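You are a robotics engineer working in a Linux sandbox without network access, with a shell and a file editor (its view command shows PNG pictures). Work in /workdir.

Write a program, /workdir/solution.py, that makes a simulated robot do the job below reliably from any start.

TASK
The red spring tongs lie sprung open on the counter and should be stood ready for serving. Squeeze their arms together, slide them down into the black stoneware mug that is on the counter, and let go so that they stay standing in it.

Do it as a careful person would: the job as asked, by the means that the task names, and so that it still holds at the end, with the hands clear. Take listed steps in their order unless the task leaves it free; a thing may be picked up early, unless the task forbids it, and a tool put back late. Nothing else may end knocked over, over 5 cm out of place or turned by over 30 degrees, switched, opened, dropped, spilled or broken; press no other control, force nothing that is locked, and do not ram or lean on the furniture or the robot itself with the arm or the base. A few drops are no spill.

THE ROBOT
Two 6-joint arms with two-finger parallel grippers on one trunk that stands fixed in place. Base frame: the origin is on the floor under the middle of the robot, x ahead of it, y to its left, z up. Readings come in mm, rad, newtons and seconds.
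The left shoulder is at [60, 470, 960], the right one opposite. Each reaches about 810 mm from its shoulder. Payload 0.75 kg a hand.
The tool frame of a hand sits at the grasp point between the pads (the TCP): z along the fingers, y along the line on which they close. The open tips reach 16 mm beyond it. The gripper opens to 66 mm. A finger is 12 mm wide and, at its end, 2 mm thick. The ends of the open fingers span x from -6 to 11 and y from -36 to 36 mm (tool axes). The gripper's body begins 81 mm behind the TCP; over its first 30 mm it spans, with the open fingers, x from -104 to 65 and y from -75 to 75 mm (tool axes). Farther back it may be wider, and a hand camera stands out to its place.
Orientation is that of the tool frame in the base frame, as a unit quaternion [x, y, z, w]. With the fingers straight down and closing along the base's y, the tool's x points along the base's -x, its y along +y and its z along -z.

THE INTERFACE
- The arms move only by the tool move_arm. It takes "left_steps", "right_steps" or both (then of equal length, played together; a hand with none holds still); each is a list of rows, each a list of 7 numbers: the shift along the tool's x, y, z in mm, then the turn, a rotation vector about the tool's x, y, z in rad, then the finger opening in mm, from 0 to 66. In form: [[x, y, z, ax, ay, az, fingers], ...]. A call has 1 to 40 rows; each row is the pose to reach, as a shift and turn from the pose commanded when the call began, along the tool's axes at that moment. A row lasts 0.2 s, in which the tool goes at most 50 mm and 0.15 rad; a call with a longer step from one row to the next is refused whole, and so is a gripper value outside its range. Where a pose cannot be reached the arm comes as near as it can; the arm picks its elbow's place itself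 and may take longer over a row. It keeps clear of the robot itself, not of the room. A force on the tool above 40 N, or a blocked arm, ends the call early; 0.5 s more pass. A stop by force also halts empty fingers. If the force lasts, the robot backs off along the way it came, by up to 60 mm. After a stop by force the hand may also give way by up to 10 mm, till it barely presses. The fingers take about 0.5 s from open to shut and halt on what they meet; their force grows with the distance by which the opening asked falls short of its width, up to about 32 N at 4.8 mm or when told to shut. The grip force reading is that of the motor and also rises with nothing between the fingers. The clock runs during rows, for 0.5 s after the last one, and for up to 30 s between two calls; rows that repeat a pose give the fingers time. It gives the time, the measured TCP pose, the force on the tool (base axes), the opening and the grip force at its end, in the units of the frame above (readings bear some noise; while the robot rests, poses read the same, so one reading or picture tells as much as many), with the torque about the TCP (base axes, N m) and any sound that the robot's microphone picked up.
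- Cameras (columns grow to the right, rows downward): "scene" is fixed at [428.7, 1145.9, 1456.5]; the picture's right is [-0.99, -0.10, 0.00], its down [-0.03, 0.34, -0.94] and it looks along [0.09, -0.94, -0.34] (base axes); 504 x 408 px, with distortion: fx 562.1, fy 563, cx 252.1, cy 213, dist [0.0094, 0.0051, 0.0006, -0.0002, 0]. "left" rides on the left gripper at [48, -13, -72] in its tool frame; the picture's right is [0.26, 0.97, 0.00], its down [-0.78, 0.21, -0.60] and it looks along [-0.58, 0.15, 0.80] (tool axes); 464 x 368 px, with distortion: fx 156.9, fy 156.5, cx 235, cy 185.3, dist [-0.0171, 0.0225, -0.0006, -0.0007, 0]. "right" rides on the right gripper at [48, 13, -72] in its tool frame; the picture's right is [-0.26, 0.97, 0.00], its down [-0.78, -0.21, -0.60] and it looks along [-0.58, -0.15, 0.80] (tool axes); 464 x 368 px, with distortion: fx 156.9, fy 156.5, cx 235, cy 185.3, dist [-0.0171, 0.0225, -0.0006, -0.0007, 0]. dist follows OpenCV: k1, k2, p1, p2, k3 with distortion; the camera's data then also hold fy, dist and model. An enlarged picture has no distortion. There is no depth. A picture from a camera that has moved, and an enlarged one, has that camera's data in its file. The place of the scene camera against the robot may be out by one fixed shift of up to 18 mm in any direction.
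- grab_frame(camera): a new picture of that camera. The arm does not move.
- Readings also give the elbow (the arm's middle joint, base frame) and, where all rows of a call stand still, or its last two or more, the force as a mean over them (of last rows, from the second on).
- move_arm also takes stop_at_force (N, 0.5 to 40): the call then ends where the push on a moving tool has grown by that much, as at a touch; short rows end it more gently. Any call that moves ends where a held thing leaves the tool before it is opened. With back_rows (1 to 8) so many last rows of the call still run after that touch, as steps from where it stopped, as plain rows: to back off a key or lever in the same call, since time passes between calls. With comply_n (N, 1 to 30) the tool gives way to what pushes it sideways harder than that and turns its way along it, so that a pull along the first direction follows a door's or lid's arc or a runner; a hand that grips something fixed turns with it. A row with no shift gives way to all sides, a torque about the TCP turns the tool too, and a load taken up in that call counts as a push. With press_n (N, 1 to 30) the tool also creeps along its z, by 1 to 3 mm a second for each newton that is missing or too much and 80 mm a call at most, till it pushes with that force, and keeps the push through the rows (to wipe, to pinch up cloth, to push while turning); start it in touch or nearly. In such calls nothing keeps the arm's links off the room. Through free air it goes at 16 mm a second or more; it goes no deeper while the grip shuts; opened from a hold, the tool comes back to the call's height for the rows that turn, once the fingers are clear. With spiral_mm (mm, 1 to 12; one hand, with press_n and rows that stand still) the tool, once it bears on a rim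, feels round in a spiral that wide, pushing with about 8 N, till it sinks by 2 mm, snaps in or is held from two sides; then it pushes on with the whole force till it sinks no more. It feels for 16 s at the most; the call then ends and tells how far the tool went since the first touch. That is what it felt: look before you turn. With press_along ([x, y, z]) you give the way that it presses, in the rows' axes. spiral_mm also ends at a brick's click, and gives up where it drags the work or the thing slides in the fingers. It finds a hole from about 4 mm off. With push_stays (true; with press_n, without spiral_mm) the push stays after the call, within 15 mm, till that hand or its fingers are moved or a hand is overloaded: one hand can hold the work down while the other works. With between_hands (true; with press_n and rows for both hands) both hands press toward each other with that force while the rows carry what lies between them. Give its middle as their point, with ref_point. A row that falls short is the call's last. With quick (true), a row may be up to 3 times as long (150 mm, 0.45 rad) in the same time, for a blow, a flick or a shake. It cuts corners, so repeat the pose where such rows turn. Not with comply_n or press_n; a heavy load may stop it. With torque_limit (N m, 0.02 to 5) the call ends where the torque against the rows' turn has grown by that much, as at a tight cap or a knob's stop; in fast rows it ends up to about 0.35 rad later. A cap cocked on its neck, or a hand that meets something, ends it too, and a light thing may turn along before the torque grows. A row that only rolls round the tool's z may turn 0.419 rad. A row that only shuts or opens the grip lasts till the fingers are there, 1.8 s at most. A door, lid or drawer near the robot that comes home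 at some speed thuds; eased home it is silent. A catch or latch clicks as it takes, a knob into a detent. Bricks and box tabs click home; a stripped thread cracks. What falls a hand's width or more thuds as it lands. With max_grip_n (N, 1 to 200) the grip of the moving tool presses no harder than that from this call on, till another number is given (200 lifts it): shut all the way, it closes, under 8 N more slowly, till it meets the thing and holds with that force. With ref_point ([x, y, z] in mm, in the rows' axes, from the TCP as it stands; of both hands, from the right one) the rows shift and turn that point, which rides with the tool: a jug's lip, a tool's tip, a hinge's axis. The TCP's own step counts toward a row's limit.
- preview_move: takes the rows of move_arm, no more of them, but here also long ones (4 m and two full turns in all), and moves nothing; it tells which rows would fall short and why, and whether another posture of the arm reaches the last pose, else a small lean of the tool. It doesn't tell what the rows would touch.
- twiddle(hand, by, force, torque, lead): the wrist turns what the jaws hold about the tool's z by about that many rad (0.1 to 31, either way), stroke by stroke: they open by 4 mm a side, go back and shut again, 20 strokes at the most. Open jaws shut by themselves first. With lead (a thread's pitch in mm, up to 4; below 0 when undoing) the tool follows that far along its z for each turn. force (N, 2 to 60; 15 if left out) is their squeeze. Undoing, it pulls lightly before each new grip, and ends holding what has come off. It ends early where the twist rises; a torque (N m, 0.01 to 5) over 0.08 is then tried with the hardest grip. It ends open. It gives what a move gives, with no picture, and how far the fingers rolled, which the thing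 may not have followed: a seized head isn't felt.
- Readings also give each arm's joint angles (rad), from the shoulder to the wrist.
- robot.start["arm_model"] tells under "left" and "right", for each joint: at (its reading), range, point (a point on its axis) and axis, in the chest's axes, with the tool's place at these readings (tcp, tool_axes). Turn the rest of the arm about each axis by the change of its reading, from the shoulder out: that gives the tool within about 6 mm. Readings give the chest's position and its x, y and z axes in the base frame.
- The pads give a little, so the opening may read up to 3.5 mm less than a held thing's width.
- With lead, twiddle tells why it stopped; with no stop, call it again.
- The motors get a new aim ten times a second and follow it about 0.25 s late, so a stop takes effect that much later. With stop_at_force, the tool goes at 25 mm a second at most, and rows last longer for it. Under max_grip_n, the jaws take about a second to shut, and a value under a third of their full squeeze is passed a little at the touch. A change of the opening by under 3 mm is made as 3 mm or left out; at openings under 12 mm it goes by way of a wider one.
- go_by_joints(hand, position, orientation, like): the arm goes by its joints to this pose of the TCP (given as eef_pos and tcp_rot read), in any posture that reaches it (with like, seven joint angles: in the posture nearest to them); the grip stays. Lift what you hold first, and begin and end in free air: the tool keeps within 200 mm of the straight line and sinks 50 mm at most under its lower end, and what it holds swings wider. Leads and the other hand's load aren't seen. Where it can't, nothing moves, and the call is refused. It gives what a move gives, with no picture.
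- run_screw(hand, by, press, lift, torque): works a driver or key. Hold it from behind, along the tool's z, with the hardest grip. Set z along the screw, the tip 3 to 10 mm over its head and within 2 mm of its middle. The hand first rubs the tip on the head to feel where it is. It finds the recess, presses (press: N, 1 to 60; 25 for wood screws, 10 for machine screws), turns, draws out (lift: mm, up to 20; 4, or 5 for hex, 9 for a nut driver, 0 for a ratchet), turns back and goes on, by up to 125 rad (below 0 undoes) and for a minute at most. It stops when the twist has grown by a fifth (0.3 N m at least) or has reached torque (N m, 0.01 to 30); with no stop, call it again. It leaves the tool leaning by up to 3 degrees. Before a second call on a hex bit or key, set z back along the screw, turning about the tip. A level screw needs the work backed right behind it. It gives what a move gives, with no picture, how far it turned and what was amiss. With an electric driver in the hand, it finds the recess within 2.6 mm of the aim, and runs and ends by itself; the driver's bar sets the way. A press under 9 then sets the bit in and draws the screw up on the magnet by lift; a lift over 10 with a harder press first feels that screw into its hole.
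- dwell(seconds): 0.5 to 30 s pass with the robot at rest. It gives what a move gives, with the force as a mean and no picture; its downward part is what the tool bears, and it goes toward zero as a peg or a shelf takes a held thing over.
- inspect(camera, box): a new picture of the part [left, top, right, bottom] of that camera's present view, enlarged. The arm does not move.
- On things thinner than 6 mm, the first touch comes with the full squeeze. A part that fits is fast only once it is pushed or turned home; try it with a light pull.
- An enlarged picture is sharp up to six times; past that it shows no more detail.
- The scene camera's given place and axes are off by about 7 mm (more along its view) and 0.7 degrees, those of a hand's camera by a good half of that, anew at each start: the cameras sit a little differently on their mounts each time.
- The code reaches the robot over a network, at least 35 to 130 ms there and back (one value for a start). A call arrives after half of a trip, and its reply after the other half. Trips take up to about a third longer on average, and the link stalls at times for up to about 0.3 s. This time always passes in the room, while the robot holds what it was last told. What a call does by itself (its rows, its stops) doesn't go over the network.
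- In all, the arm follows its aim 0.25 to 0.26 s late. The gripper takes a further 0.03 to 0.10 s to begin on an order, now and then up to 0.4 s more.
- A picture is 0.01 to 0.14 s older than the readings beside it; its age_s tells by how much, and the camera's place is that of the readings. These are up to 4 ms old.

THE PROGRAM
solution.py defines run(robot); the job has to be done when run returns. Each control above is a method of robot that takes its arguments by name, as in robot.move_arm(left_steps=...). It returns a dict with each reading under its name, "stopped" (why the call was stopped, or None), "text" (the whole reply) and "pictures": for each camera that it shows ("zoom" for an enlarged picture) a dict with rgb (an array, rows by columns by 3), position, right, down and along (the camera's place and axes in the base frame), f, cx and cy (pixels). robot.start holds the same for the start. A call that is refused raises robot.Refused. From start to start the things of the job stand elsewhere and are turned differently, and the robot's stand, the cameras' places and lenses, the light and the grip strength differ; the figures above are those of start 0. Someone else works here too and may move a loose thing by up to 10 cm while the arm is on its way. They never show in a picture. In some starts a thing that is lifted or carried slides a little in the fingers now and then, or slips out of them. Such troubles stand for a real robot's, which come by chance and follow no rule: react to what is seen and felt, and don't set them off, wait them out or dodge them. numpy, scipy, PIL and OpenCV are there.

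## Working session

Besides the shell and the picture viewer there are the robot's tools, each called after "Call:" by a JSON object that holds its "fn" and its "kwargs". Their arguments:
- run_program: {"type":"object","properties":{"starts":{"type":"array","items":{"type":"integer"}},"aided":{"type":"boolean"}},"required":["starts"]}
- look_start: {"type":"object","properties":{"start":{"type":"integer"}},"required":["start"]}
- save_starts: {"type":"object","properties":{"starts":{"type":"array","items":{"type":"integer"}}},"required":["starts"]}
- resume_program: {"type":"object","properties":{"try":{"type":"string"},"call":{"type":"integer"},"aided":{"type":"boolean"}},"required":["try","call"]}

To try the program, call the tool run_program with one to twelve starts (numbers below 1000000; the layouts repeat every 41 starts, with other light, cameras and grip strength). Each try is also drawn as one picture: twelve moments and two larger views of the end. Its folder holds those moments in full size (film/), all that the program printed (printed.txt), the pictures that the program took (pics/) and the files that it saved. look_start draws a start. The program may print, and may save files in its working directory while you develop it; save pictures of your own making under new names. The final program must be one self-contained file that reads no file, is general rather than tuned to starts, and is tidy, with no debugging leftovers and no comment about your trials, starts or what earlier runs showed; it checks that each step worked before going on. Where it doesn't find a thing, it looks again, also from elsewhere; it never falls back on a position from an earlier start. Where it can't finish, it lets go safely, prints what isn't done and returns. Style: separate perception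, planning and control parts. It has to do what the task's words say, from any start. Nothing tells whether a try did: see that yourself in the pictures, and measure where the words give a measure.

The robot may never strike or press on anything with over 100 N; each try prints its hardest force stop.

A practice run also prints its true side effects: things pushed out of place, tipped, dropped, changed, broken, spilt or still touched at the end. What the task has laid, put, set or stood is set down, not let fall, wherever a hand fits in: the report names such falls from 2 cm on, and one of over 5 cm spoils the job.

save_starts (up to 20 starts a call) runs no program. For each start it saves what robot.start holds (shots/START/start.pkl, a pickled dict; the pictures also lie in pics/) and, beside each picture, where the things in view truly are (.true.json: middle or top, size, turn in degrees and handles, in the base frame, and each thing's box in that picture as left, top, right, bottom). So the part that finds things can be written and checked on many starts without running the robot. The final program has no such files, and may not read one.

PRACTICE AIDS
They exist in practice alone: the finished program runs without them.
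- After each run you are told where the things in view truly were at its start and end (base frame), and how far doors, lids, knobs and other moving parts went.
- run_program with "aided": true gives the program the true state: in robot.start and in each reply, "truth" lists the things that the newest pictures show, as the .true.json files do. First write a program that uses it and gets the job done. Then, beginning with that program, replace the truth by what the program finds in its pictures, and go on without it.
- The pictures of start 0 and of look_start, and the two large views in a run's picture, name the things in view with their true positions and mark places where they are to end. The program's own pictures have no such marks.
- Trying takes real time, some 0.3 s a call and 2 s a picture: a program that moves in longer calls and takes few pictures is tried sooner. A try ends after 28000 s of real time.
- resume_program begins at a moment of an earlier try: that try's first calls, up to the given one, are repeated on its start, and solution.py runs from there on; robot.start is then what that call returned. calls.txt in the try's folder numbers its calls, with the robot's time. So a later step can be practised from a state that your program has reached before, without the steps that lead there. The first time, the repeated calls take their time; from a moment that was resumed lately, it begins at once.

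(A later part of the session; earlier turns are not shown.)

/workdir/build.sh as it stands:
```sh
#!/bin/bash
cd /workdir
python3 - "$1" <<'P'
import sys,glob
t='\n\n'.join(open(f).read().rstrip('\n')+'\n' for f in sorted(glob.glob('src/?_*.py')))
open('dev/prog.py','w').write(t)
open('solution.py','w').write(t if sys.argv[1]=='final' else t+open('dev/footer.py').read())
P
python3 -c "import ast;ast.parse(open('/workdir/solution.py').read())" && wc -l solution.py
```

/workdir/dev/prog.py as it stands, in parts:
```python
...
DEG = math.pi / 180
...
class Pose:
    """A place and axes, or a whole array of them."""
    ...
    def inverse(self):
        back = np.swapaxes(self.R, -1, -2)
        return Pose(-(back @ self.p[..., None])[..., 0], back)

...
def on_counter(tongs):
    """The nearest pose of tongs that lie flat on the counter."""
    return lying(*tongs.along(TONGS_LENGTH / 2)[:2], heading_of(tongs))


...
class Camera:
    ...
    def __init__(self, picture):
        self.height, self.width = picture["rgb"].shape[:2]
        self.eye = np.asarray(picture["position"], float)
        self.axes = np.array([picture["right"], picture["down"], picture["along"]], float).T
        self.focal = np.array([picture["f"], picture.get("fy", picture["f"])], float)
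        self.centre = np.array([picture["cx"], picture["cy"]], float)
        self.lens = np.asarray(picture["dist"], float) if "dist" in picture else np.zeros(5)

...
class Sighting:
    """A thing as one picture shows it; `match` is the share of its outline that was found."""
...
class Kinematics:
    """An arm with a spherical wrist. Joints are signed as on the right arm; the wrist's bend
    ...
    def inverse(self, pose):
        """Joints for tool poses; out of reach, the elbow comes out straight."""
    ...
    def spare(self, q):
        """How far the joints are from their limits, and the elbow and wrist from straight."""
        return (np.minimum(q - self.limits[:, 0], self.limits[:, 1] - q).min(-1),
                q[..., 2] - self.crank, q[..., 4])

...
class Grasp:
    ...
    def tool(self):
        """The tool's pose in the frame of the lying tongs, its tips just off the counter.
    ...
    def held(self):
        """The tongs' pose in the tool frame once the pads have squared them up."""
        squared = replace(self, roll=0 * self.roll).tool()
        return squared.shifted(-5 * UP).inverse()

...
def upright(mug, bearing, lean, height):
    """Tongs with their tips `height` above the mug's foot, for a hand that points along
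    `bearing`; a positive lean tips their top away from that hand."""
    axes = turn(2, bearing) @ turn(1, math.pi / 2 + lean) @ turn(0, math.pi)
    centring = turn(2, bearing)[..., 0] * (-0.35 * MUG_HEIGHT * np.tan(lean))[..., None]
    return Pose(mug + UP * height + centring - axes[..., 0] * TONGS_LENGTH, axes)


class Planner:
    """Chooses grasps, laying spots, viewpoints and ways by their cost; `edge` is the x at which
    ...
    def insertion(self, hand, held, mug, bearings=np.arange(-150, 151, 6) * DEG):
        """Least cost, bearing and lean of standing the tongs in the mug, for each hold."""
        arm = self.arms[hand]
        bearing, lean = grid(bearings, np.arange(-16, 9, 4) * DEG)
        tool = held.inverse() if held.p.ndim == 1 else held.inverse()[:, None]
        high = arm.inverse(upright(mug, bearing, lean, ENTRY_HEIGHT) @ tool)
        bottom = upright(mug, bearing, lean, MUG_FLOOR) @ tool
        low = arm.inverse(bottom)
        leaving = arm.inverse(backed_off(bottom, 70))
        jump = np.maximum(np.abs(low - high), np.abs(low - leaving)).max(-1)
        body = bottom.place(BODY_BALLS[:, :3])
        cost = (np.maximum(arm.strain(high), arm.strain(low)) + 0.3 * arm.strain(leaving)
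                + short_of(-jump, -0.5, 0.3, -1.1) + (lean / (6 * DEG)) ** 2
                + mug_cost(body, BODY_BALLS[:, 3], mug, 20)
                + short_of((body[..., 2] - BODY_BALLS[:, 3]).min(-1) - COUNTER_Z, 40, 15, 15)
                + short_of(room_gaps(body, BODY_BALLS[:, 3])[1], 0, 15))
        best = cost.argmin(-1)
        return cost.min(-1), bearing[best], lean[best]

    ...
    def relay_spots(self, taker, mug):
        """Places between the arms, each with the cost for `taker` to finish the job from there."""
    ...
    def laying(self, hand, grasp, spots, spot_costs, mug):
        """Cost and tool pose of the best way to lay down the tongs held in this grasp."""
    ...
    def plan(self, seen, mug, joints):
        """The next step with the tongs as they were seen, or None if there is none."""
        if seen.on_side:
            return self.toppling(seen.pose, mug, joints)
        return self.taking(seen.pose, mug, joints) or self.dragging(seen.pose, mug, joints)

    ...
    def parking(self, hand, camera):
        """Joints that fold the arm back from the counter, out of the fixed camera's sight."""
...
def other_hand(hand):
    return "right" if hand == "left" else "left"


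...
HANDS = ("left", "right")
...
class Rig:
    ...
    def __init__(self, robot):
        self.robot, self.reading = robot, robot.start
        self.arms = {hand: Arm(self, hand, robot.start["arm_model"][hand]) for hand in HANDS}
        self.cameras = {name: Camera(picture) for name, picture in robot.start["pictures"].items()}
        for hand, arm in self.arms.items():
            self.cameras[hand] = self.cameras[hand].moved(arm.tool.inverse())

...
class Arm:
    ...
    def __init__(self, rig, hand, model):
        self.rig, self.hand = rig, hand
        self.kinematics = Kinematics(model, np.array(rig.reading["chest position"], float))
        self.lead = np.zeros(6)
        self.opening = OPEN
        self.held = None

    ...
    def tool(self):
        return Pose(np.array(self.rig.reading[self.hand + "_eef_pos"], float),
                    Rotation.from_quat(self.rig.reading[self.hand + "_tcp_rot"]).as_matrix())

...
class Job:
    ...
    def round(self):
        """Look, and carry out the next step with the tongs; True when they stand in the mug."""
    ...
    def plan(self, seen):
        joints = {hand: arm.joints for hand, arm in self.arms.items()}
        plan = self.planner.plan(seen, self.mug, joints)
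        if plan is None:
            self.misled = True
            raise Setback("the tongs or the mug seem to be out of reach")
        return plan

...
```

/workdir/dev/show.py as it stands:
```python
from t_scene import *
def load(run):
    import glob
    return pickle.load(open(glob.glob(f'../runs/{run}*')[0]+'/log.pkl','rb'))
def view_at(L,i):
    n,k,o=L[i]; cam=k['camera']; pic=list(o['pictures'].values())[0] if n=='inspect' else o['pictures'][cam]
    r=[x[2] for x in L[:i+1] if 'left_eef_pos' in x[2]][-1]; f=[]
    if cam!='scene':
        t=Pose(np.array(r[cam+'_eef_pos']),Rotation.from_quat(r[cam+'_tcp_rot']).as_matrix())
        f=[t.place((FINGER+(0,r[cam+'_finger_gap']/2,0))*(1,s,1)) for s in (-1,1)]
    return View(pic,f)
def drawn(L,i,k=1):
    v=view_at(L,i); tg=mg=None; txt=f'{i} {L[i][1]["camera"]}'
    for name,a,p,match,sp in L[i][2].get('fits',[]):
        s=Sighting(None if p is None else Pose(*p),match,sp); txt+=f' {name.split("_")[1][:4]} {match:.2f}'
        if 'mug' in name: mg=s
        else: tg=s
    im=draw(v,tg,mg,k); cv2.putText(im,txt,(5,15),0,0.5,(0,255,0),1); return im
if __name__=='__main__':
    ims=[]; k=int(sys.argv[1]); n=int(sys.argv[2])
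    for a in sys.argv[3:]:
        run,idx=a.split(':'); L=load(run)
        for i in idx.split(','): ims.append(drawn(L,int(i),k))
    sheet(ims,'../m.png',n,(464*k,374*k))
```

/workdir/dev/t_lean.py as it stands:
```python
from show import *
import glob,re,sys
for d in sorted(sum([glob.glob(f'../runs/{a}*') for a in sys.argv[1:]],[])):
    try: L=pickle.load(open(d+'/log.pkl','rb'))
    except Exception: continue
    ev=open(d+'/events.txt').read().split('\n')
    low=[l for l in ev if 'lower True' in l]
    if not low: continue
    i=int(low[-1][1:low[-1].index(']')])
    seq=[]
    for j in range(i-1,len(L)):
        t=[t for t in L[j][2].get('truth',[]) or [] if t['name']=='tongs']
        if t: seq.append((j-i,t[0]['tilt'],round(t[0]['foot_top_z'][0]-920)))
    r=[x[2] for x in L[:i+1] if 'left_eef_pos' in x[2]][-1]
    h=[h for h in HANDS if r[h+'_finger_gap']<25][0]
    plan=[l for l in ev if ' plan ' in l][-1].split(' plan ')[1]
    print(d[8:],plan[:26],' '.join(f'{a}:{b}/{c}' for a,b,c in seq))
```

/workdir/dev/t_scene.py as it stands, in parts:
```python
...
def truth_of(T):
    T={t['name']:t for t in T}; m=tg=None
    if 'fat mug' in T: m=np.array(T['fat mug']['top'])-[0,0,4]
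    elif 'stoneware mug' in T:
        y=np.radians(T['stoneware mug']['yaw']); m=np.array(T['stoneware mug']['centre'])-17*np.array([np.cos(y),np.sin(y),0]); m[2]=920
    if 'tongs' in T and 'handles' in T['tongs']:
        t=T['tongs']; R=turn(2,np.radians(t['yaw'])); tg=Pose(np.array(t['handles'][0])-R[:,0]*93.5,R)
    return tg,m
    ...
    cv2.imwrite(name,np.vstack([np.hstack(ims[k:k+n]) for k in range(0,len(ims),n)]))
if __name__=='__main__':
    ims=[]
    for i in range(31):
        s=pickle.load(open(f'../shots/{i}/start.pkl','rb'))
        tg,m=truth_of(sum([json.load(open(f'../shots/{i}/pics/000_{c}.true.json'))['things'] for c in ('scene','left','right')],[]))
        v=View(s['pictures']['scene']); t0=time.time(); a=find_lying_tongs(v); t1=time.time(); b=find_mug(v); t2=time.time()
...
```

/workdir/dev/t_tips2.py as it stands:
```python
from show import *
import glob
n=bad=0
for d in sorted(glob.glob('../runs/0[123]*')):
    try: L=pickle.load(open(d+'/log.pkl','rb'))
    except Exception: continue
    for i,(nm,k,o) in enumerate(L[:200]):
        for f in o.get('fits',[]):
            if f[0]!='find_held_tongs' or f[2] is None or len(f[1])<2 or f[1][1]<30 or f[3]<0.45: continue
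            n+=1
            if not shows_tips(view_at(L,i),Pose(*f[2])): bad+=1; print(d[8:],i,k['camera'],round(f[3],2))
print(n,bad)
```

```bash
cd /workdir/dev; cat > t_leanplan.py <<'P'
import sys,re,importlib,types
from t_scene import *
from multiprocessing import Pool
from collections import Counter
src=open('prog.py').read()
back={0,2,5,12,14,20,22}
def mod(expr):
    m=types.ModuleType('m'); sys.modules['m']=m
    assert '(lean / (6 * DEG)) ** 2' in src
    exec(src.replace('(lean / (6 * DEG)) ** 2',expr),m.__dict__); return m
def one(arg):
    i,expr=arg; M=mod(expr)
    rng=np.random.default_rng(i); res=[]
    s=pickle.load(open(f'../shots/{i}/start.pkl','rb'))
    tg0,m=truth_of(sum([json.load(open(f'../shots/{i}/pics/000_{c}.true.json'))['things'] for c in ('scene','left','right')],[]))
    tg0=M.Pose(tg0.p,tg0.R)
    P=M.Planner({h:M.Kinematics(s['arm_model'][h],np.array(s['chest position'])) for h in HANDS}); P.edge=330+50*(i in back)
    J={h:P.parking(h,np.array(s['pictures']['scene']['position'])) for h in HANDS}
    tg=tg0; path=''
    for _ in range(4):
        p=P.plan(M.Sighting(tg,1),m,J)
        if p is None: return (i,path+'None')
        path+=p.hand[0]
        if p.step.name=='RELAY':
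            sp,c=P.relay_spots(M.other_hand(p.hand),m); c,tool=P.laying(p.hand,p.grasp,sp,c,m)
            tg=M.on_counter(tool@M.replace(p.grasp,roll=0.0).tool().inverse()); continue
        c,b,l=P.insertion(p.hand,p.grasp.held(),m); A=P.arms[p.hand]
        q=A.inverse(M.upright(m,b,l,np.array([4.,137])[:,None])@p.grasp.held().inverse())
        sp=A.spare(q); qg=A.spare(A.inverse(tg@p.grasp.tool()))
        return (i,path,int(p.grasp.station),round(p.grasp.pitch/DEG),round(p.grasp.roll/DEG),round(l/DEG),[round(float(x.min()),2) for x in sp],[round(float(x),2) for x in qg])
    return (i,path+'loop')
if __name__=='__main__':
    E=sys.argv[1:]
    R=[Pool(4).map(one,[(i,e) for i in range(31)]) for e in E]
    for rows in zip(*R): print(' | '.join(f'{str(r[1:]):62s}'.replace(', ',',') for r in rows))
    for e,r in zip(E,R): print(e,Counter(x[5] if len(x)>2 else x[1] for x in r),Counter(len(x[1]) for x in r))
P
python3 t_leanplan.py '(lean / (6 * DEG)) ** 2' 'np.abs(lean) / (1.5 * DEG)' '4*np.sqrt(np.abs(lean) / (4 * DEG))'
```

```text
('lr',93,-10,7,-8,[0.39,0.55,0.43],[0.57,0.8,1.29])  | ('lr',93,-10,7,-8,[0.39,0.55,0.43],[0.57,0.8,1.29])  | ('lr',93,-10,7,-12,[0.38,0.65,0.52],[0.57,0.8,1.29])
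('l',120,10,0,0,[0.73,0.86,1.14],[0.79,1.17,1.2])    | ('l',120,10,0,0,[0.73,0.86,1.14],[0.79,1.17,1.2])    | ('l',120,10,0,0,[0.73,0.86,1.14],[0.79,1.17,1.2])   
('l',105,0,14,-8,[0.49,0.65,0.45],[0.55,0.76,1.29])  | ('l',105,-5,14,-4,[0.46,0.59,0.44],[0.58,0.8,1.24])  | ('l',105,-5,14,0,[0.45,0.44,0.44],[0.58,0.8,1.24])  
('r',120,20,0,0,[0.57,0.94,1.48],[0.58,0.84,1.16])   | ('r',120,20,0,0,[0.57,0.94,1.48],[0.58,0.84,1.16])   | ('r',120,20,0,0,[0.57,0.94,1.48],[0.58,0.84,1.16])  
('l',120,15,0,0,[0.76,0.8,0.61],[0.62,0.89,1.19])    | ('l',120,15,0,0,[0.76,0.8,0.61],[0.62,0.89,1.19])    | ('l',120,15,0,0,[0.76,0.8,0.61],[0.62,0.89,1.19])   
('lr',105,-5,7,0,[0.59,0.8,0.63],[0.55,0.75,1.38])   | ('lr',105,-5,7,0,[0.59,0.8,0.63],[0.55,0.75,1.38])   | ('lr',105,-5,7,0,[0.59,0.8,0.63],[0.55,0.75,1.38])  
('l',120,10,0,-4,[0.58,0.6,0.56],[0.73,1.07,1.32])   | ('l',120,5,0,0,[0.55,0.55,0.56],[0.7,1.02,1.37])     | ('l',120,5,0,0,[0.55,0.55,0.56],[0.7,1.02,1.37])    
('lr',120,25,0,0,[0.9,0.87,1.09],[0.57,0.85,1.05])   | ('lr',120,25,0,0,[0.9,0.87,1.09],[0.57,0.85,1.05])   | ('lr',120,25,0,0,[0.9,0.87,1.09],[0.57,0.85,1.05])  
('r',105,30,0,0,[0.66,0.85,0.69],[0.47,0.68,1.04])   | ('r',105,30,0,0,[0.66,0.85,0.69],[0.47,0.68,1.04])   | ('r',105,30,0,0,[0.66,0.85,0.69],[0.47,0.68,1.04])  
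('r',120,15,0,0,[0.74,0.87,1.35],[0.63,0.9,1.29])    | ('r',120,15,0,0,[0.74,0.87,1.35],[0.63,0.9,1.29])    | ('r',120,15,0,0,[0.74,0.87,1.35],[0.63,0.9,1.29])   
('lr',120,15,0,-4,[0.7,0.77,0.68],[0.6,0.86,1.27])   | ('lr',120,15,0,0,[0.72,0.73,0.52],[0.6,0.86,1.27])   | ('lr',120,15,0,0,[0.72,0.73,0.52],[0.6,0.86,1.27])  
('lr',120,25,0,0,[0.93,0.93,0.99],[0.55,0.8,1.07])   | ('lr',120,25,0,0,[0.93,0.93,0.99],[0.55,0.8,1.07])   | ('lr',120,25,0,0,[0.93,0.93,0.99],[0.55,0.8,1.07])  
('lr',105,-5,7,-4,[0.49,0.67,0.54],[0.55,0.75,1.38]) | ('lr',105,-5,7,0,[0.48,0.54,0.53],[0.67,0.96,1.29])  | ('lr',105,-5,7,0,[0.48,0.54,0.53],[0.67,0.96,1.29]) 
('l',105,0,-7,-4,[0.53,0.65,0.57],[0.59,0.82,1.37])  | ('r',105,30,7,0,[0.72,0.9,1.25],[0.44,0.62,1.01])    | ('r',105,30,7,0,[0.72,0.9,1.25],[0.44,0.62,1.01])   
('l',120,5,0,-4,[0.5,0.54,0.57],[0.85,1.25,1.26])    | ('l',120,5,0,0,[0.51,0.45,0.48],[0.85,1.25,1.26])    | ('l',120,5,0,0,[0.51,0.45,0.48],[0.85,1.25,1.26])   
('lr',120,25,0,0,[0.75,0.82,0.63],[0.5,0.72,1.1])    | ('lr',120,25,0,0,[0.75,0.82,0.63],[0.5,0.72,1.1])    | ('lr',120,25,0,0,[0.75,0.82,0.63],[0.5,0.72,1.1])   
('lr',105,25,0,0,[0.93,0.93,1.07],[0.52,0.75,1.08])  | ('lr',105,25,0,0,[0.93,0.93,1.07],[0.52,0.75,1.08])  | ('lr',105,25,0,0,[0.93,0.93,1.07],[0.52,0.75,1.08]) 
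('l',105,-5,-7,-4,[0.47,0.63,0.51],[0.59,0.81,1.35]) | ('l',105,-5,-7,0,[0.47,0.5,0.5],[0.59,0.81,1.35])    | ('l',105,-5,-7,0,[0.47,0.5,0.5],[0.59,0.81,1.35])   
('r',105,35,-7,0,[0.55,0.87,0.7],[0.43,0.64,0.9])    | ('r',105,35,-7,0,[0.55,0.87,0.7],[0.43,0.64,0.9])    | ('r',105,35,-7,0,[0.55,0.87,0.7],[0.43,0.64,0.9])   
('l',105,0,0,-4,[0.5,0.55,0.57],[0.98,1.56,1.22])    | ('l',120,5,0,0,[0.52,0.49,0.46],[0.97,1.56,1.22])    | ('l',120,5,0,0,[0.52,0.49,0.46],[0.97,1.56,1.22])   
('l',105,-5,7,-8,[0.44,0.65,0.49],[0.61,0.86,1.33])  | ('l',105,-5,7,-4,[0.44,0.53,0.45],[0.61,0.86,1.33])  | ('l',105,-5,7,-8,[0.44,0.65,0.49],[0.61,0.86,1.33]) 
('l',105,-5,0,-4,[0.53,0.77,0.6],[0.55,0.76,1.43])   | ('l',105,-5,0,0,[0.53,0.67,0.57],[0.55,0.76,1.43])   | ('l',105,-5,0,0,[0.53,0.67,0.57],[0.55,0.76,1.43])  
('l',120,20,-7,-8,[0.59,0.49,0.41],[0.48,0.65,1.21]) | ('l',120,20,-7,-8,[0.59,0.49,0.41],[0.48,0.65,1.21]) | ('l',120,25,-7,-16,[0.6,0.62,0.57],[0.54,0.78,1.09])
('lr',120,25,0,0,[0.89,0.86,1.09],[0.57,0.85,1.05])  | ('lr',120,25,0,0,[0.89,0.86,1.09],[0.57,0.85,1.05])  | ('lr',120,25,0,0,[0.89,0.86,1.09],[0.57,0.85,1.05]) 
('l',105,-5,0,-8,[0.42,0.61,0.41],[0.78,1.14,1.38])  | ('lr',105,25,0,0,[0.73,0.87,1.28],[0.52,0.75,1.08])  | ('lr',105,25,0,0,[0.73,0.87,1.28],[0.52,0.75,1.08]) 
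('lr',120,25,0,0,[0.88,0.91,1.13],[0.55,0.8,1.07])   | ('lr',120,25,0,0,[0.88,0.91,1.13],[0.55,0.8,1.07])   | ('lr',120,25,0,0,[0.88,0.91,1.13],[0.55,0.8,1.07])  
('l',120,5,14,0,[0.61,0.7,0.62],[0.58,0.8,1.28])     | ('l',120,5,14,0,[0.61,0.7,0.62],[0.58,0.8,1.28])     | ('l',120,5,14,0,[0.61,0.7,0.62],[0.58,0.8,1.28])    
('l',120,10,0,0,[0.72,0.84,0.97],[0.83,1.24,1.19])   | ('l',120,10,0,0,[0.72,0.84,0.97],[0.83,1.24,1.19])   | ('l',120,10,0,0,[0.72,0.84,0.97],[0.83,1.24,1.19])  
('l',120,10,0,0,[0.73,0.85,1.1],[0.93,1.39,1.24])    | ('l',120,10,0,0,[0.73,0.85,1.1],[0.93,1.39,1.24])    | ('l',120,10,0,0,[0.73,0.85,1.1],[0.93,1.39,1.24])   
('l',105,0,0,-8,[0.45,0.53,0.44],[0.37,1.24,1.32])   | ('l',105,0,0,-8,[0.45,0.53,0.44],[0.37,1.24,1.32])   | ('l',105,10,0,-16,[0.51,0.68,0.46],[0.44,1.4,1.11]) 
('lr',120,25,0,0,[0.65,0.69,0.59],[0.5,0.72,1.1])    | ('lr',120,25,0,0,[0.65,0.69,0.59],[0.5,0.72,1.1])    | ('lr',120,25,0,0,[0.65,0.69,0.59],[0.5,0.72,1.1])   
(lean / (6 * DEG)) ** 2 Counter({0: 17, -4: 8, -8: 6}) Counter({1: 20, 2: 11})
np.abs(lean) / (1.5 * DEG) Counter({0: 26, -8: 3, -4: 2}) Counter({1: 19, 2: 12})
4*np.sqrt(np.abs(lean) / (4 * DEG)) Counter({0: 27, -16: 2, -12: 1, -8: 1}) Counter({1: 19, 2: 12})
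```

```bash
cd /workdir; rm -rf src_bak5; cp -r src src_bak5; python3 - <<'P'
import sys
sys.path.insert(0,'/workdir/dev'); from ed import *
sub(C,'''(lean / (6 * DEG)) ** 2''','''np.abs(lean) / (1.5 * DEG)''')
P
./build.sh dev
```

```text
1882 solution.py
```

Call:
{"fn": "run_program", "kwargs": {"starts": [170,174,176,177,178,181,183,185,188,166,184,193], "aided": true}}

```text
start 170: the program ran to its end; ended at 102 s after 52 calls; force stops 0; side effects: none; picture: runs/033_start170/film.png
truly, at the start (base frame, mm): tongs middle [544.0, 277.0, 935.0], turned -84.0 degrees; fat mug top [518.0, -65.0, 924.0], turned 142.0 degrees; stoneware mug middle [505.0, -55.0, 966.0], turned 142.0 degrees
truly, at the end (base frame, mm): tongs middle [514.0, -74.0, 1059.0], turned 62.0 degrees; fat mug top [518.0, -65.0, 924.0], turned 142.0 degrees; left front burner knob middle [430.0, -725.0, 935.0], turned to 0.0 degrees (shut 0.0, open 240.0); left back burner knob middle [540.0, -725.0, 935.0], turned to 0.0 degrees (shut 0.0, open 240.0)
truly, parts that move: left front burner knob turns from 0 (shut) to 240 (open) degrees: 0 at the start, 0 to 0 on the way, 0 at the end; left back burner knob turns from 0 (shut) to 240 (open) degrees: 0 at the start, 0 to 0 on the way, 0 at the end; top cutlery drawer slides from 0 (shut) to 420 (open) mm: 0 at the start, 0 to 0 on the way, 0 at the end; coffee drawer slides from 0 (shut) to 420 (open) mm: 0 at the start, 0 to 0 on the way, 0 at the end
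The left hand is to stand the tongs in the mug.
Starting over: the tongs moved away from under the hand.
The left hand is to stand the tongs in the mug.
Done: the tongs stand in the mug.

start 174: the program ran to its end; ended at 136 s after 64 calls; force stops 0; side effects: none; picture: runs/033_start174/film.png
truly, at the start (base frame, mm): tongs middle [567.0, 176.0, 935.0], turned 150.0 degrees; stoneware mug middle [622.0, -104.0, 966.0], turned 93.0 degrees; pod drawer middle [744.0, 643.0, 1194.0], slid to 0.0 (shut 0.0, open 85.0)
truly, at the end (base frame, mm): tongs middle [627.0, -124.0, 1060.0], turned 156.0 degrees; left front burner knob middle [430.0, -775.0, 935.0], turned to 0.0 degrees (shut 0.0, open 240.0); right front burner knob middle [430.0, -885.0, 935.0], turned to 0.0 degrees (shut 0.0, open 240.0); left back burner knob middle [540.0, -775.0, 935.0], turned to 0.0 degrees (shut 0.0, open 240.0); right back burner knob middle [540.0, -885.0, 935.0], turned to 0.0 degrees (shut 0.0, open 240.0)
truly, parts that move: pod drawer slides from 0 (shut) to 85 (open) mm: 0 at the start, 0 to 0 on the way, 0 at the end; coffee drawer slides from 0 (shut) to 420 (open) mm: 0 at the start, 0 to 0 on the way, 0 at the end; left front burner knob turns from 0 (shut) to 240 (open) degrees: 0 at the start, 0 to 0 on the way, 0 at the end; right front burner knob turns from 0 (shut) to 240 (open) degrees: 0 at the start, 0 to 0 on the way, 0 at the end; left back burner knob turns from 0 (shut) to 240 (open) degrees: 0 at the start, 0 to 0 on the way, 0 at the end; right back burner knob turns from 0 (shut) to 240 (open) degrees: 0 at the start, 0 to 0 on the way, 0 at the end; top cutlery drawer slides from 0 (shut) to 420 (open) mm: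 0 at the start, 0 to 0 on the way, 0 at the end
The left hand is to lay them down for the other hand.
The right hand is to stand the tongs in the mug.
Done: the tongs stand in the mug.

start 176: the program ran to its end; ended at 151 s after 85 calls; force stops 0; side effects: none; picture: runs/033_start176/film.png
truly, at the start (base frame, mm): tongs middle [671.0, 200.0, 935.0], turned -29.0 degrees; fat mug top [705.0, -159.0, 924.0], turned 136.0 degrees; stoneware mug middle [693.0, -148.0, 966.0], turned 136.0 degrees
truly, at the end (base frame, mm): tongs middle [682.0, -203.0, 1052.0], turned 51.0 degrees; fat mug top [705.0, -159.0, 924.0], turned 136.0 degrees; left front burner knob middle [480.0, -725.0, 935.0], turned to 0.0 degrees (shut 0.0, open 240.0)
truly, parts that move: left front burner knob turns from 0 (shut) to 240 (open) degrees: 0 at the start, 0 to 0 on the way, 0 at the end; top cutlery drawer slides from 0 (shut) to 420 (open) mm: 0 at the start, 0 to 0 on the way, 0 at the end; coffee drawer slides from 0 (shut) to 420 (open) mm: 0 at the start, 0 to 0 on the way, 0 at the end
The left hand is to lay them down for the other hand.
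The right hand is to stand the tongs in the mug.
Done: the tongs stand in the mug.

start 177: the program ran to its end; ended at 83 s after 44 calls; force stops 0; side effects: none; picture: runs/033_start177/film.png
truly, at the start (base frame, mm): tongs middle [447.0, 99.0, 935.0], turned 40.0 degrees; stoneware mug middle [426.0, -156.0, 966.0], turned -75.0 degrees
truly, at the end (base frame, mm): tongs middle [414.0, -145.0, 1061.0], turned 0.0 degrees; fat mug top [422.0, -140.0, 924.0], turned -75.0 degrees; left front burner knob middle [430.0, -725.0, 935.0], turned to 0.0 degrees (shut 0.0, open 240.0); stoneware mug middle [426.0, -156.0, 966.0], turned -75.0 degrees; left back burner knob middle [540.0, -725.0, 935.0], turned to 0.0 degrees (shut 0.0, open 240.0)
truly, parts that move: top cutlery drawer slides from 0 (shut) to 420 (open) mm: 0 at the start, 0 to 0 on the way, 0 at the end; left front burner knob turns from 0 (shut) to 240 (open) degrees: 0 at the start, 0 to 0 on the way, 0 at the end; left back burner knob turns from 0 (shut) to 240 (open) degrees: 0 at the start, 0 to 0 on the way, 0 at the end
The right hand is to stand the tongs in the mug.
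Done: the tongs stand in the mug.

start 178: the program ran to its end; ended at 82 s after 43 calls; force stops 0; side effects: none; picture: runs/033_start178/film.png
truly, at the start (base frame, mm): tongs middle [486.0, 300.0, 935.0], turned 28.0 degrees; stoneware mug middle [458.0, -133.0, 966.0], turned -134.0 degrees
truly, at the end (base frame, mm): tongs middle [423.0, -109.0, 1060.0], turned -30.0 degrees; fat mug top [470.0, -121.0, 924.0], turned -134.0 degrees; left front burner knob middle [480.0, -675.0, 935.0], turned to 0.0 degrees (shut 0.0, open 240.0); stoneware mug middle [458.0, -133.0, 966.0], turned -134.0 degrees; right front burner knob middle [480.0, -785.0, 935.0], turned to 0.0 degrees (shut 0.0, open 240.0)
truly, parts that move: left front burner knob turns from 0 (shut) to 240 (open) degrees: 0 at the start, 0 to 0 on the way, 0 at the end; top cutlery drawer slides from 0 (shut) to 420 (open) mm: 0 at the start, 0 to 0 on the way, 0 at the end; coffee drawer slides from 0 (shut) to 420 (open) mm: 0 at the start, 0 to 0 on the way, 0 at the end; right front burner knob turns from 0 (shut) to 240 (open) degrees: 0 at the start, 0 to 0 on the way, 0 at the end
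The left hand is to stand the tongs in the mug.
Done: the tongs stand in the mug.

start 181: the program ran to its end; ended at 73 s after 41 calls; force stops 0; side effects: none; picture: runs/033_start181/film.png
truly, at the start (base frame, mm): tongs middle [554.0, 275.0, 935.0], turned 110.0 degrees; stoneware mug middle [587.0, -43.0, 966.0], turned -5.0 degrees
truly, at the end (base frame, mm): tongs middle [524.0, -52.0, 1056.0], turned 0.0 degrees; fat mug top [570.0, -41.0, 924.0], turned -5.0 degrees; left front burner knob middle [430.0, -725.0, 935.0], turned to 0.0 degrees (shut 0.0, open 240.0); left back burner knob middle [540.0, -725.0, 935.0], turned to 0.0 degrees (shut 0.0, open 240.0)
truly, parts that move: left front burner knob turns from 0 (shut) to 240 (open) degrees: 0 at the start, 0 to 0 on the way, 0 at the end; left back burner knob turns from 0 (shut) to 240 (open) degrees: 0 at the start, 0 to 0 on the way, 0 at the end; top cutlery drawer slides from 0 (shut) to 420 (open) mm: 0 at the start, 0 to 0 on the way, 0 at the end; coffee drawer slides from 0 (shut) to 420 (open) mm: 0 at the start, 0 to 0 on the way, 0 at the end
The left hand is to stand the tongs in the mug.
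Done: the tongs stand in the mug.

start 183: the program ran to its end; ended at 113 s after 64 calls; force stops 0; side effects: none; picture: runs/033_start183/film.png
truly, at the start (base frame, mm): tongs middle [393.0, 296.0, 935.0], turned 63.0 degrees; fat mug top [543.0, -61.0, 924.0], turned 47.0 degrees; left front burner knob middle [430.0, -725.0, 935.0], turned to 0.0 degrees (shut 0.0, open 240.0); left back burner knob middle [540.0, -725.0, 935.0], turned to 0.0 degrees (shut 0.0, open 240.0); right front burner knob middle [430.0, -835.0, 935.0], turned to 0.0 degrees (shut 0.0, open 240.0); stoneware mug middle [555.0, -49.0, 966.0], turned 47.0 degrees; tent card middle [724.0, 315.0, 968.0], turned -118.0 degrees
truly, at the end (base frame, mm): tongs middle [524.0, -68.0, 1060.0], turned 31.0 degrees; fat mug top [543.0, -61.0, 924.0], turned 47.0 degrees; left front burner knob middle [430.0, -725.0, 935.0], turned to 0.0 degrees (shut 0.0, open 240.0); left back burner knob middle [540.0, -725.0, 935.0], turned to 0.0 degrees (shut 0.0, open 240.0)
truly, parts that move: left front burner knob turns from 0 (shut) to 240 (open) degrees: 0 at the start, 0 to 0 on the way, 0 at the end; left back burner knob turns from 0 (shut) to 240 (open) degrees: 0 at the start, 0 to 0 on the way, 0 at the end; right front burner knob turns from 0 (shut) to 240 (open) degrees: 0 at the start, 0 to 0 on the way, 0 at the end; top cutlery drawer slides from 0 (shut) to 420 (open) mm: 0 at the start, 0 to 0 on the way, 0 at the end; coffee drawer slides from 0 (shut) to 420 (open) mm: 0 at the start, 0 to 0 on the way, 0 at the end
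The left hand is to stand the tongs in the mug.
Done: the tongs stand in the mug.

start 185: the program ran to its end; ended at 144 s after 74 calls; force stops 0; side effects: none; picture: runs/033_start185/film.png
truly, at the start (base frame, mm): tongs middle [491.0, 159.0, 935.0], turned 152.0 degrees; fat mug top [472.0, -96.0, 924.0], turned -135.0 degrees; stoneware mug middle [460.0, -108.0, 966.0], turned -135.0 degrees
truly, at the end (base frame, mm): tongs middle [461.0, -89.0, 1063.0], turned -70.0 degrees; fat mug top [472.0, -96.0, 924.0], turned -135.0 degrees; left front burner knob middle [430.0, -775.0, 935.0], turned to 0.0 degrees (shut 0.0, open 240.0)
truly, parts that move: left front burner knob turns from 0 (shut) to 240 (open) degrees: 0 at the start, 0 to 0 on the way, 0 at the end; top cutlery drawer slides from 0 (shut) to 420 (open) mm: 0 at the start, 0 to 0 on the way, 0 at the end; coffee drawer slides from 0 (shut) to 420 (open) mm: 0 at the start, 0 to 0 on the way, 0 at the end
The left hand is to stand the tongs in the mug.
Starting over: the tongs moved away from under the hand.
The left hand is to lay them down for the other hand.
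The left hand is to stand the tongs in the mug.
Done: the tongs stand in the mug.

start 188: the program ran to its end; ended at 136 s after 66 calls; force stops 0; side effects: none; picture: runs/033_start188/film.png
truly, at the start (base frame, mm): tongs middle [451.0, 223.0, 935.0], turned 46.0 degrees; stoneware mug middle [441.0, -156.0, 966.0], turned 169.0 degrees; coffee drawer middle [536.0, 603.0, 747.0], slid to 0.0 (shut 0.0, open 420.0)
truly, at the end (base frame, mm): tongs middle [457.0, -169.0, 1059.0], turned 91.0 degrees; fat mug top [458.0, -159.0, 924.0], turned 169.0 degrees; left front burner knob middle [430.0, -725.0, 935.0], turned to 0.0 degrees (shut 0.0, open 240.0); stoneware mug middle [441.0, -156.0, 966.0], turned 169.0 degrees; left back burner knob middle [540.0, -725.0, 935.0], turned to 0.0 degrees (shut 0.0, open 240.0)
truly, parts that move: coffee drawer slides from 0 (shut) to 420 (open) mm: 0 at the start, 0 to 0 on the way, 0 at the end; left front burner knob turns from 0 (shut) to 240 (open) degrees: 0 at the start, 0 to 0 on the way, 0 at the end; top cutlery drawer slides from 0 (shut) to 420 (open) mm: 0 at the start, 0 to 0 on the way, 0 at the end; left back burner knob turns from 0 (shut) to 240 (open) degrees: 0 at the start, 0 to 0 on the way, 0 at the end
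The left hand is to lay them down for the other hand.
The right hand is to stand the tongs in the mug.
Done: the tongs stand in the mug.

start 166: the program ran to its end; ended at 84 s after 45 calls; force stops 0; side effects: none; picture: runs/033_start166/film.png
truly, at the start (base frame, mm): tongs middle [615.0, 273.0, 935.0], turned -123.0 degrees; fat mug top [547.0, -75.0, 924.0], turned -79.0 degrees; stoneware mug middle [550.0, -92.0, 966.0], turned -79.0 degrees
truly, at the end (base frame, mm): tongs middle [543.0, -82.0, 1059.0], turned 61.0 degrees; fat mug top [547.0, -75.0, 924.0], turned -79.0 degrees; left front burner knob middle [480.0, -675.0, 935.0], turned to 0.0 degrees (shut 0.0, open 240.0); left back burner knob middle [590.0, -675.0, 935.0], turned to 0.0 degrees (shut 0.0, open 240.0); right front burner knob middle [480.0, -785.0, 935.0], turned to 0.0 degrees (shut 0.0, open 240.0)
truly, parts that move: left front burner knob turns from 0 (shut) to 240 (open) degrees: 0 at the start, 0 to 0 on the way, 0 at the end; left back burner knob turns from 0 (shut) to 240 (open) degrees: 0 at the start, 0 to 0 on the way, 0 at the end; right front burner knob turns from 0 (shut) to 240 (open) degrees: 0 at the start, 0 to 0 on the way, 0 at the end; top cutlery drawer slides from 0 (shut) to 420 (open) mm: 0 at the start, 0 to 0 on the way, 0 at the end; coffee drawer slides from 0 (shut) to 420 (open) mm: 0 at the start, 0 to 0 on the way, 0 at the end
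The left hand is to stand the tongs in the mug.
Done: the tongs stand in the mug.

start 184: the program ran to its end; ended at 86 s after 52 calls; force stops 0; side effects: none; picture: runs/033_start184/film.png
truly, at the start (base frame, mm): tongs middle [492.0, 139.0, 935.0], turned -172.0 degrees; stoneware mug middle [497.0, -142.0, 966.0], turned -49.0 degrees; coffee drawer middle [586.0, 603.0, 747.0], slid to 0.0 (shut 0.0, open 420.0)
truly, at the end (base frame, mm): tongs middle [439.0, -112.0, 1052.0], turned -31.0 degrees; fat mug top [486.0, -129.0, 924.0], turned -49.0 degrees; stoneware mug middle [497.0, -142.0, 966.0], turned -49.0 degrees; left front burner knob middle [480.0, -725.0, 935.0], turned to 0.0 degrees (shut 0.0, open 240.0)
truly, parts that move: coffee drawer slides from 0 (shut) to 420 (open) mm: 0 at the start, 0 to 0 on the way, 0 at the end; top cutlery drawer slides from 0 (shut) to 420 (open) mm: 0 at the start, 0 to 0 on the way, 0 at the end; left front burner knob turns from 0 (shut) to 240 (open) degrees: 0 at the start, 0 to 0 on the way, 0 at the end
The left hand is to stand the tongs in the mug.
Starting over: the tongs moved away from under the hand.
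The left hand is to stand the tongs in the mug.
Done: the tongs stand in the mug.

start 193: the program ran to its end; ended at 74 s after 43 calls; force stops 0; side effects: none; picture: runs/033_start193/film.png
truly, at the start (base frame, mm): tongs middle [461.0, 223.0, 935.0], turned -8.0 degrees; fat mug top [613.0, -26.0, 924.0], turned 57.0 degrees; stoneware mug middle [622.0, -12.0, 966.0], turned 57.0 degrees
truly, at the end (base frame, mm): tongs middle [569.0, -1.0, 1056.0], turned -42.0 degrees; fat mug top [613.0, -26.0, 924.0], turned 57.0 degrees; left front burner knob middle [430.0, -725.0, 935.0], turned to 0.0 degrees (shut 0.0, open 240.0); left back burner knob middle [540.0, -725.0, 935.0], turned to 0.0 degrees (shut 0.0, open 240.0)
truly, parts that move: left back burner knob turns from 0 (shut) to 240 (open) degrees: 0 at the start, 0 to 0 on the way, 0 at the end; top cutlery drawer slides from 0 (shut) to 420 (open) mm: 0 at the start, 0 to 0 on the way, 0 at the end; coffee drawer slides from 0 (shut) to 420 (open) mm: 0 at the start, 0 to 0 on the way, 0 at the end; left front burner knob turns from 0 (shut) to 240 (open) degrees: 0 at the start, 0 to 0 on the way, 0 at the end
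The left hand is to stand the tongs in the mug.
Done: the tongs stand in the mug.
```

```bash
cd /workdir/dev; python3 t_lean.py 033; cut -c1-190 ../runs/033_start183/events.txt | sed -n 18,100p
```

```text
033_start166 left s120 p0 r14 f0 STAND  -1:92/3 0:92/3 1:90/4 2:90/4 3:90/4 4:90/4 5:90/4 6:90/4
033_start170 left s120 p5 r0 f0 STAND N -1:89/5 0:89/5 1:90/4 2:90/4 3:90/4 4:90/4 5:90/4 6:90/4
033_start174 right s120 p15 r0 f0 STAND -1:90/4 0:90/4 1:90/5 2:90/5 3:90/5 4:90/5 5:90/5
033_start176 right s93 p-10 r7 f1 STAND -1:93/7 0:93/7 1:117/5 2:117/5 3:117/5 4:117/5 5:117/5 6:117/5
033_start177 right s105 p30 r7 f0 STAND -1:90/8 0:90/8 1:94/6 2:94/6 3:94/6 4:94/6 5:94/6 6:94/6 7:94/6
033_start178 left s120 p5 r0 f0 STAND N -1:94/8 0:94/8 1:112/10 2:113/10 3:113/10 4:113/10 5:113/10 6:113/10
033_start181 left s105 p-5 r-7 f1 STAND -1:95/3 0:95/3 1:112/4 2:112/4 3:112/4 4:112/4 5:112/4
033_start183 left s120 p5 r0 f0 STAND N -1:87/8 0:87/8 1:88/3 2:88/3 3:88/3 4:88/3 5:88/3 6:88/3 7:88/3
033_start184 left s105 p-10 r14 f1 STAN -1:99/4 0:99/4 1:118/5 2:118/5 3:118/5 4:118/5 5:118/5
033_start185 left s120 p5 r0 f1 STAND N -1:94/7 0:94/7 1:96/7 2:96/7 3:96/7 4:96/7 5:96/7
033_start188 right s105 p25 r0 f0 STAND -1:90/4 0:90/4 1:90/4 2:90/4 3:90/4 4:90/4 5:90/4 6:90/4
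033_start193 left s120 p5 r0 f0 STAND N -1:100/3 0:100/3 1:115/6 2:115/6 3:115/6 4:115/6 5:115/6 6:115/6
[18] find_mug left grab 0.85 [516. -44. 895.] lean [-2. -4.] err [-27.  17. -25.] 0.2s
[21] locate_edge 344.0
[22] find_lying_tongs scene grab 0.65 [378. 266. 947.] dir [ 0.46  0.89 -0.  ] sp 0.111 err [-13.   5.  12.] 1.1s
[23] find_lying_tongs scene insp 0.47 [388. 262. 942.] dir [ 0.45  0.89 -0.01] sp 0.109 err [-3.  1.  7.] 1.3s
[24] find_lying_tongs left grab 0.96 [386. 282. 937.] dir [0.54 0.84 0.01] sp 0.108 err [-5. 21.  2.] 0.2s
[24] plan left s120 p5 r0 f0 STAND None
[25] follow left [ 399.  299. 1062.] err [ 1.3 -0.9 -0.2] q [-0.5  0.1  1.5  0.1  1.6 -1.5] F14 gap 66.0 t36.1
[26] find_lying_tongs left grab 0.89 [394. 263. 939.] dir [0.53 0.85 0.  ] sp 0.111 err [3. 2. 4.] 0.1s
[26] plan left s120 p5 r0 f0 STAND None
[26] approach neighbours 0 gap inf
[27] follow left [405. 281. 992.] err [-1.4  0.1 -0.5] q [-0.5  0.1  1.6  0.1  1.4 -1.6] F6 gap 66.0 t38.7
[28] track_lying_tongs left grab 0.88 [395. 263. 935.] dir [0.54 0.84 0.01] sp 0.113 err [ 4.  2. -0.] 0.0s
[29] follow left [410. 280. 986.] err [-0.3  0.9 -1.4] q [-0.5  0.2  1.6  0.1  1.4 -1.6] F17 gap 66.0 t40.4
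[30] track_lying_tongs left grab 0.82 [396. 263. 936.] dir [ 0.53  0.85 -0.02] sp 0.111 err [5. 2. 1.] 0.1s
[31] follow left [416. 277. 988.] err [ 0.7 -1.   1. ] q [-0.5  0.3  1.4  0.1  1.6 -1.5] F20 gap 66.0 t42.5
[32] track_lying_tongs left grab 0.79 [398. 264. 936.] dir [ 0.53  0.85 -0.03] sp 0.113 err [7. 3. 1.] 0.1s
[33] follow left [418. 281. 964.] err [ 0.5 -0.9  0. ] q [-0.5  0.3  1.5  0.1  1.6 -1.5] F8 gap 66.0 t44.2
[34] track_lying_tongs left grab 0.75 [397. 266. 936.] dir [ 0.53  0.85 -0.03] sp 0.112 err [6. 5. 1.] 0.1s
[35] follow left [412. 288. 942.] err [ 0.9  0.8 -1.1] q [-0.5  0.3  1.6  0.1  1.4 -1.5] F19 gap 66.0 t46.1
[36] track_lying_tongs left grab 0.78 [397. 267. 936.] dir [ 0.52  0.85 -0.05] sp 0.114 err [6. 6. 1.] 0.1s
[37] grip left gap 48.1 0.0
[38] touch_down [412. 288. 939.] F[ 9. -7. 11.] t50.9
[39] grip left gap 10.8 29.8
[40] follow left [ 414.  287. 1034.] err [  0.9  -2.  -10.6] q [-0.5  0.3  1.3  0.1  1.7 -1.5] F10 gap 10.7 t55.4
[41] follow left [ 543.  -52. 1198.] err [-1.1 -0.1  0.3] q [-0.7  0.7  0.7 -1.   0.5 -2.1] F26 gap 10.6 t62.8
[42] follow right [ 386. -143. 1219.] err [ 6.4 -1.4 -2.3] q [ 0.8 -0.1  1.3 -0.1  1.2  0.3] F20 gap 66.0 t67.2
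[43] find_mug right insp 0.98 [534. -48. 940.] lean [ 1. -3.] err [-9. 13. 20.] 0.1s
[43] find_held_tongs right insp 0.67 [ 563.  -55. 1252.] dir [ 0.03  0.09 -1.  ] sp -0.013 err [-7. -5.  7.] 0.3s
[43] corrected tips [ -0.   0. 138.] -> [ 31.  14. 147.] spin [ 0. -1. -2.] misfit 1.5 from [[33.0, 15.0, 146.0]] true foot 158.0 tilt 90
[44] follow right [ 474. -255. 1179.] err [1.7 0.9 0.2] q [ 0.1  0.1  1.3  0.9  1.4 -1.2] F6 gap 66.0 t71.6
[45] find_mug right insp 0.86 [544. -64. 935.] lean [ 2. -1.] err [ 1. -3. 15.] 0.2s
[45] find_held_tongs right insp 0.68 [ 571.  -58. 1253.] dir [-0.1   0.05 -0.99] sp -0.013 err [ 1. -8.  8.] 0.2s
[46] follow right [ 331.  -24. 1180.] err [-1.9  0.9  0.7] q [ 1.3  0.4  0.9 -0.9  1.5  1.3] F11 gap 66.0 t78.4
[47] find_mug right insp 0.80 [528. -37. 930.] lean [ 0. -3.] err [-15.  24.  10.] 0.1s
[47] find_held_tongs right insp 0.76 [ 556.  -54. 1244.] dir [-0.08  0.03 -1.  ] sp -0.015 err [-15.  -4.  -1.] 0.3s
[47] corrected tips [ -0.  -1. 138.] -> [  9.   1. 155.] spin [ 0. -1.  6.] misfit 15.1 from [[33.0, 15.0, 146.0], [14.0, -4.0, 149.0]] true foot 157.0 tilt 90
[48] find_mug right insp 0.78 [529. -37. 929.] lean [ 0. -3.] err [-14.  24.   9.] 0.1s
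[49] follow left [ 526.  -62. 1180.] err [ 0.2  0.7 -1.3] q [-0.7  0.7  0.7 -1.1  0.6 -2. ] F4 gap 10.4 t81.3
[50] stays True 0.82/0.78
[50] find_held_tongs right insp 0.72 [ 532.  -65. 1225.] dir [-0.03  0.12 -0.99] sp -0.013 err [-17.  -1.  -3.] 0.3s
[50] corrected tips [ -1.   3. 136.] -> [ -3.   0. 133.] spin [-0.  0.  0.] misfit 1.3 from [[-1.0, -1.0, 131.0]] true foot 138.0 tilt 87
[51] follow left [ 531.  -62. 1141.] err [  4.1  -0.9 -12.5] q [-0.7  0.7  0.8 -1.2  0.6 -1.8] F33 gap 10.4 t83.4
[52] stays True 0.71/0.78
[52] find_held_tongs right insp 0.76 [ 538.  -63. 1192.] dir [-0.13  0.15 -0.98] sp -0.013 err [-17.   2.   3.] 0.3s
[52] corrected tips [ 2.  3. 94.] -> [ 0.  3. 93.] spin [0. 0. 0.] misfit 0.5 from [[-13.0, 4.0, 99.0]] true foot 99.0 tilt 86
[53] follow left [ 529.  -60. 1115.] err [ 1.  -0.  -1.4] q [-0.7  0.7  1.  -1.4  0.6 -1.6] F31 gap 10.4 t85.5
[54] stays True 0.74/0.78
[54] find_held_tongs right insp 0.76 [ 537.  -60. 1169.] dir [-0.16  0.14 -0.98] sp -0.013 err [-16.   3.   5.] 0.2s
[54] corrected tips [-1.  2. 67.] -> [-2.  2. 66.] spin [-0.  0.  0.] misfit 0.7 from [[-18.0, 4.0, 76.0]] true foot 74.0 tilt 87
[55] follow left [ 527.  -59. 1063.] err [-1.4  1.5 14.1] q [-0.7  0.7  1.1 -1.7  0.5 -1.2] F5 gap 10.4 t88.6
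[56] follow left [ 528.  -61. 1048.] err [-1.1  0.1 -1.3] q [-0.7  0.7  1.1 -1.7  0.5 -1.2] F17 gap 10.4 t89.9
[57] stays True 0.35/0.35
[57] lower True tips [-2.  3. -1.]
[58] grip left gap 65.9 0.0
[59] follow left [ 490.   64. 1094.] err [ 0.9 -1.  -0.4] q [-0.5  0.3  1.6 -1.8  0.7 -1.1] F21 gap 65.9 t98.4
[60] follow left [ 223.  638. 1187.] err [-6.4 -1.5  7. ] q [ 0.8 -0.6  1.7 -0.   1.6  0. ] F9 gap 65.9 t106.5
[61] find_mug scene insp 0.60 [521. -45. 934.] lean [-1.  1.] err [-22.  16.  14.] 0.1s
[61] find_standing_tongs scene insp 0.21 [ 524.  -66. 1102.] dir [-0.01  0.16 -0.99] sp 0.096 err [-10.   1.   8.] 0.3s
[62] find_mug left grab 0.00  0.0s
[63] find_mug right insp 0.68 [529. -36. 929.] lean [-0. -4.] err [-14.  25.   9.] 0.1s
[63] find_standing_tongs right insp 0.71 [ 546.  -60. 1095.] dir [ 0.06  0.13 -0.99] sp 0.102 err [12.  7.  1.] 0.3s
[64] follow right [ 298. -472. 1186.] err [-1.5 -2.   6.6] q [-0.  -0.6  1.7  0.   1.6 -0. ] F15 gap 66.0 t112.9
```

```bash
cd /workdir/dev; python3 t_tips2.py; python3 show.py 1 4 033_start183:43,45,47,61
```

```text
012_start19 35 right 0.5
031_start167 35 left 0.51
033_start183 45 right 0.68
297 3
```

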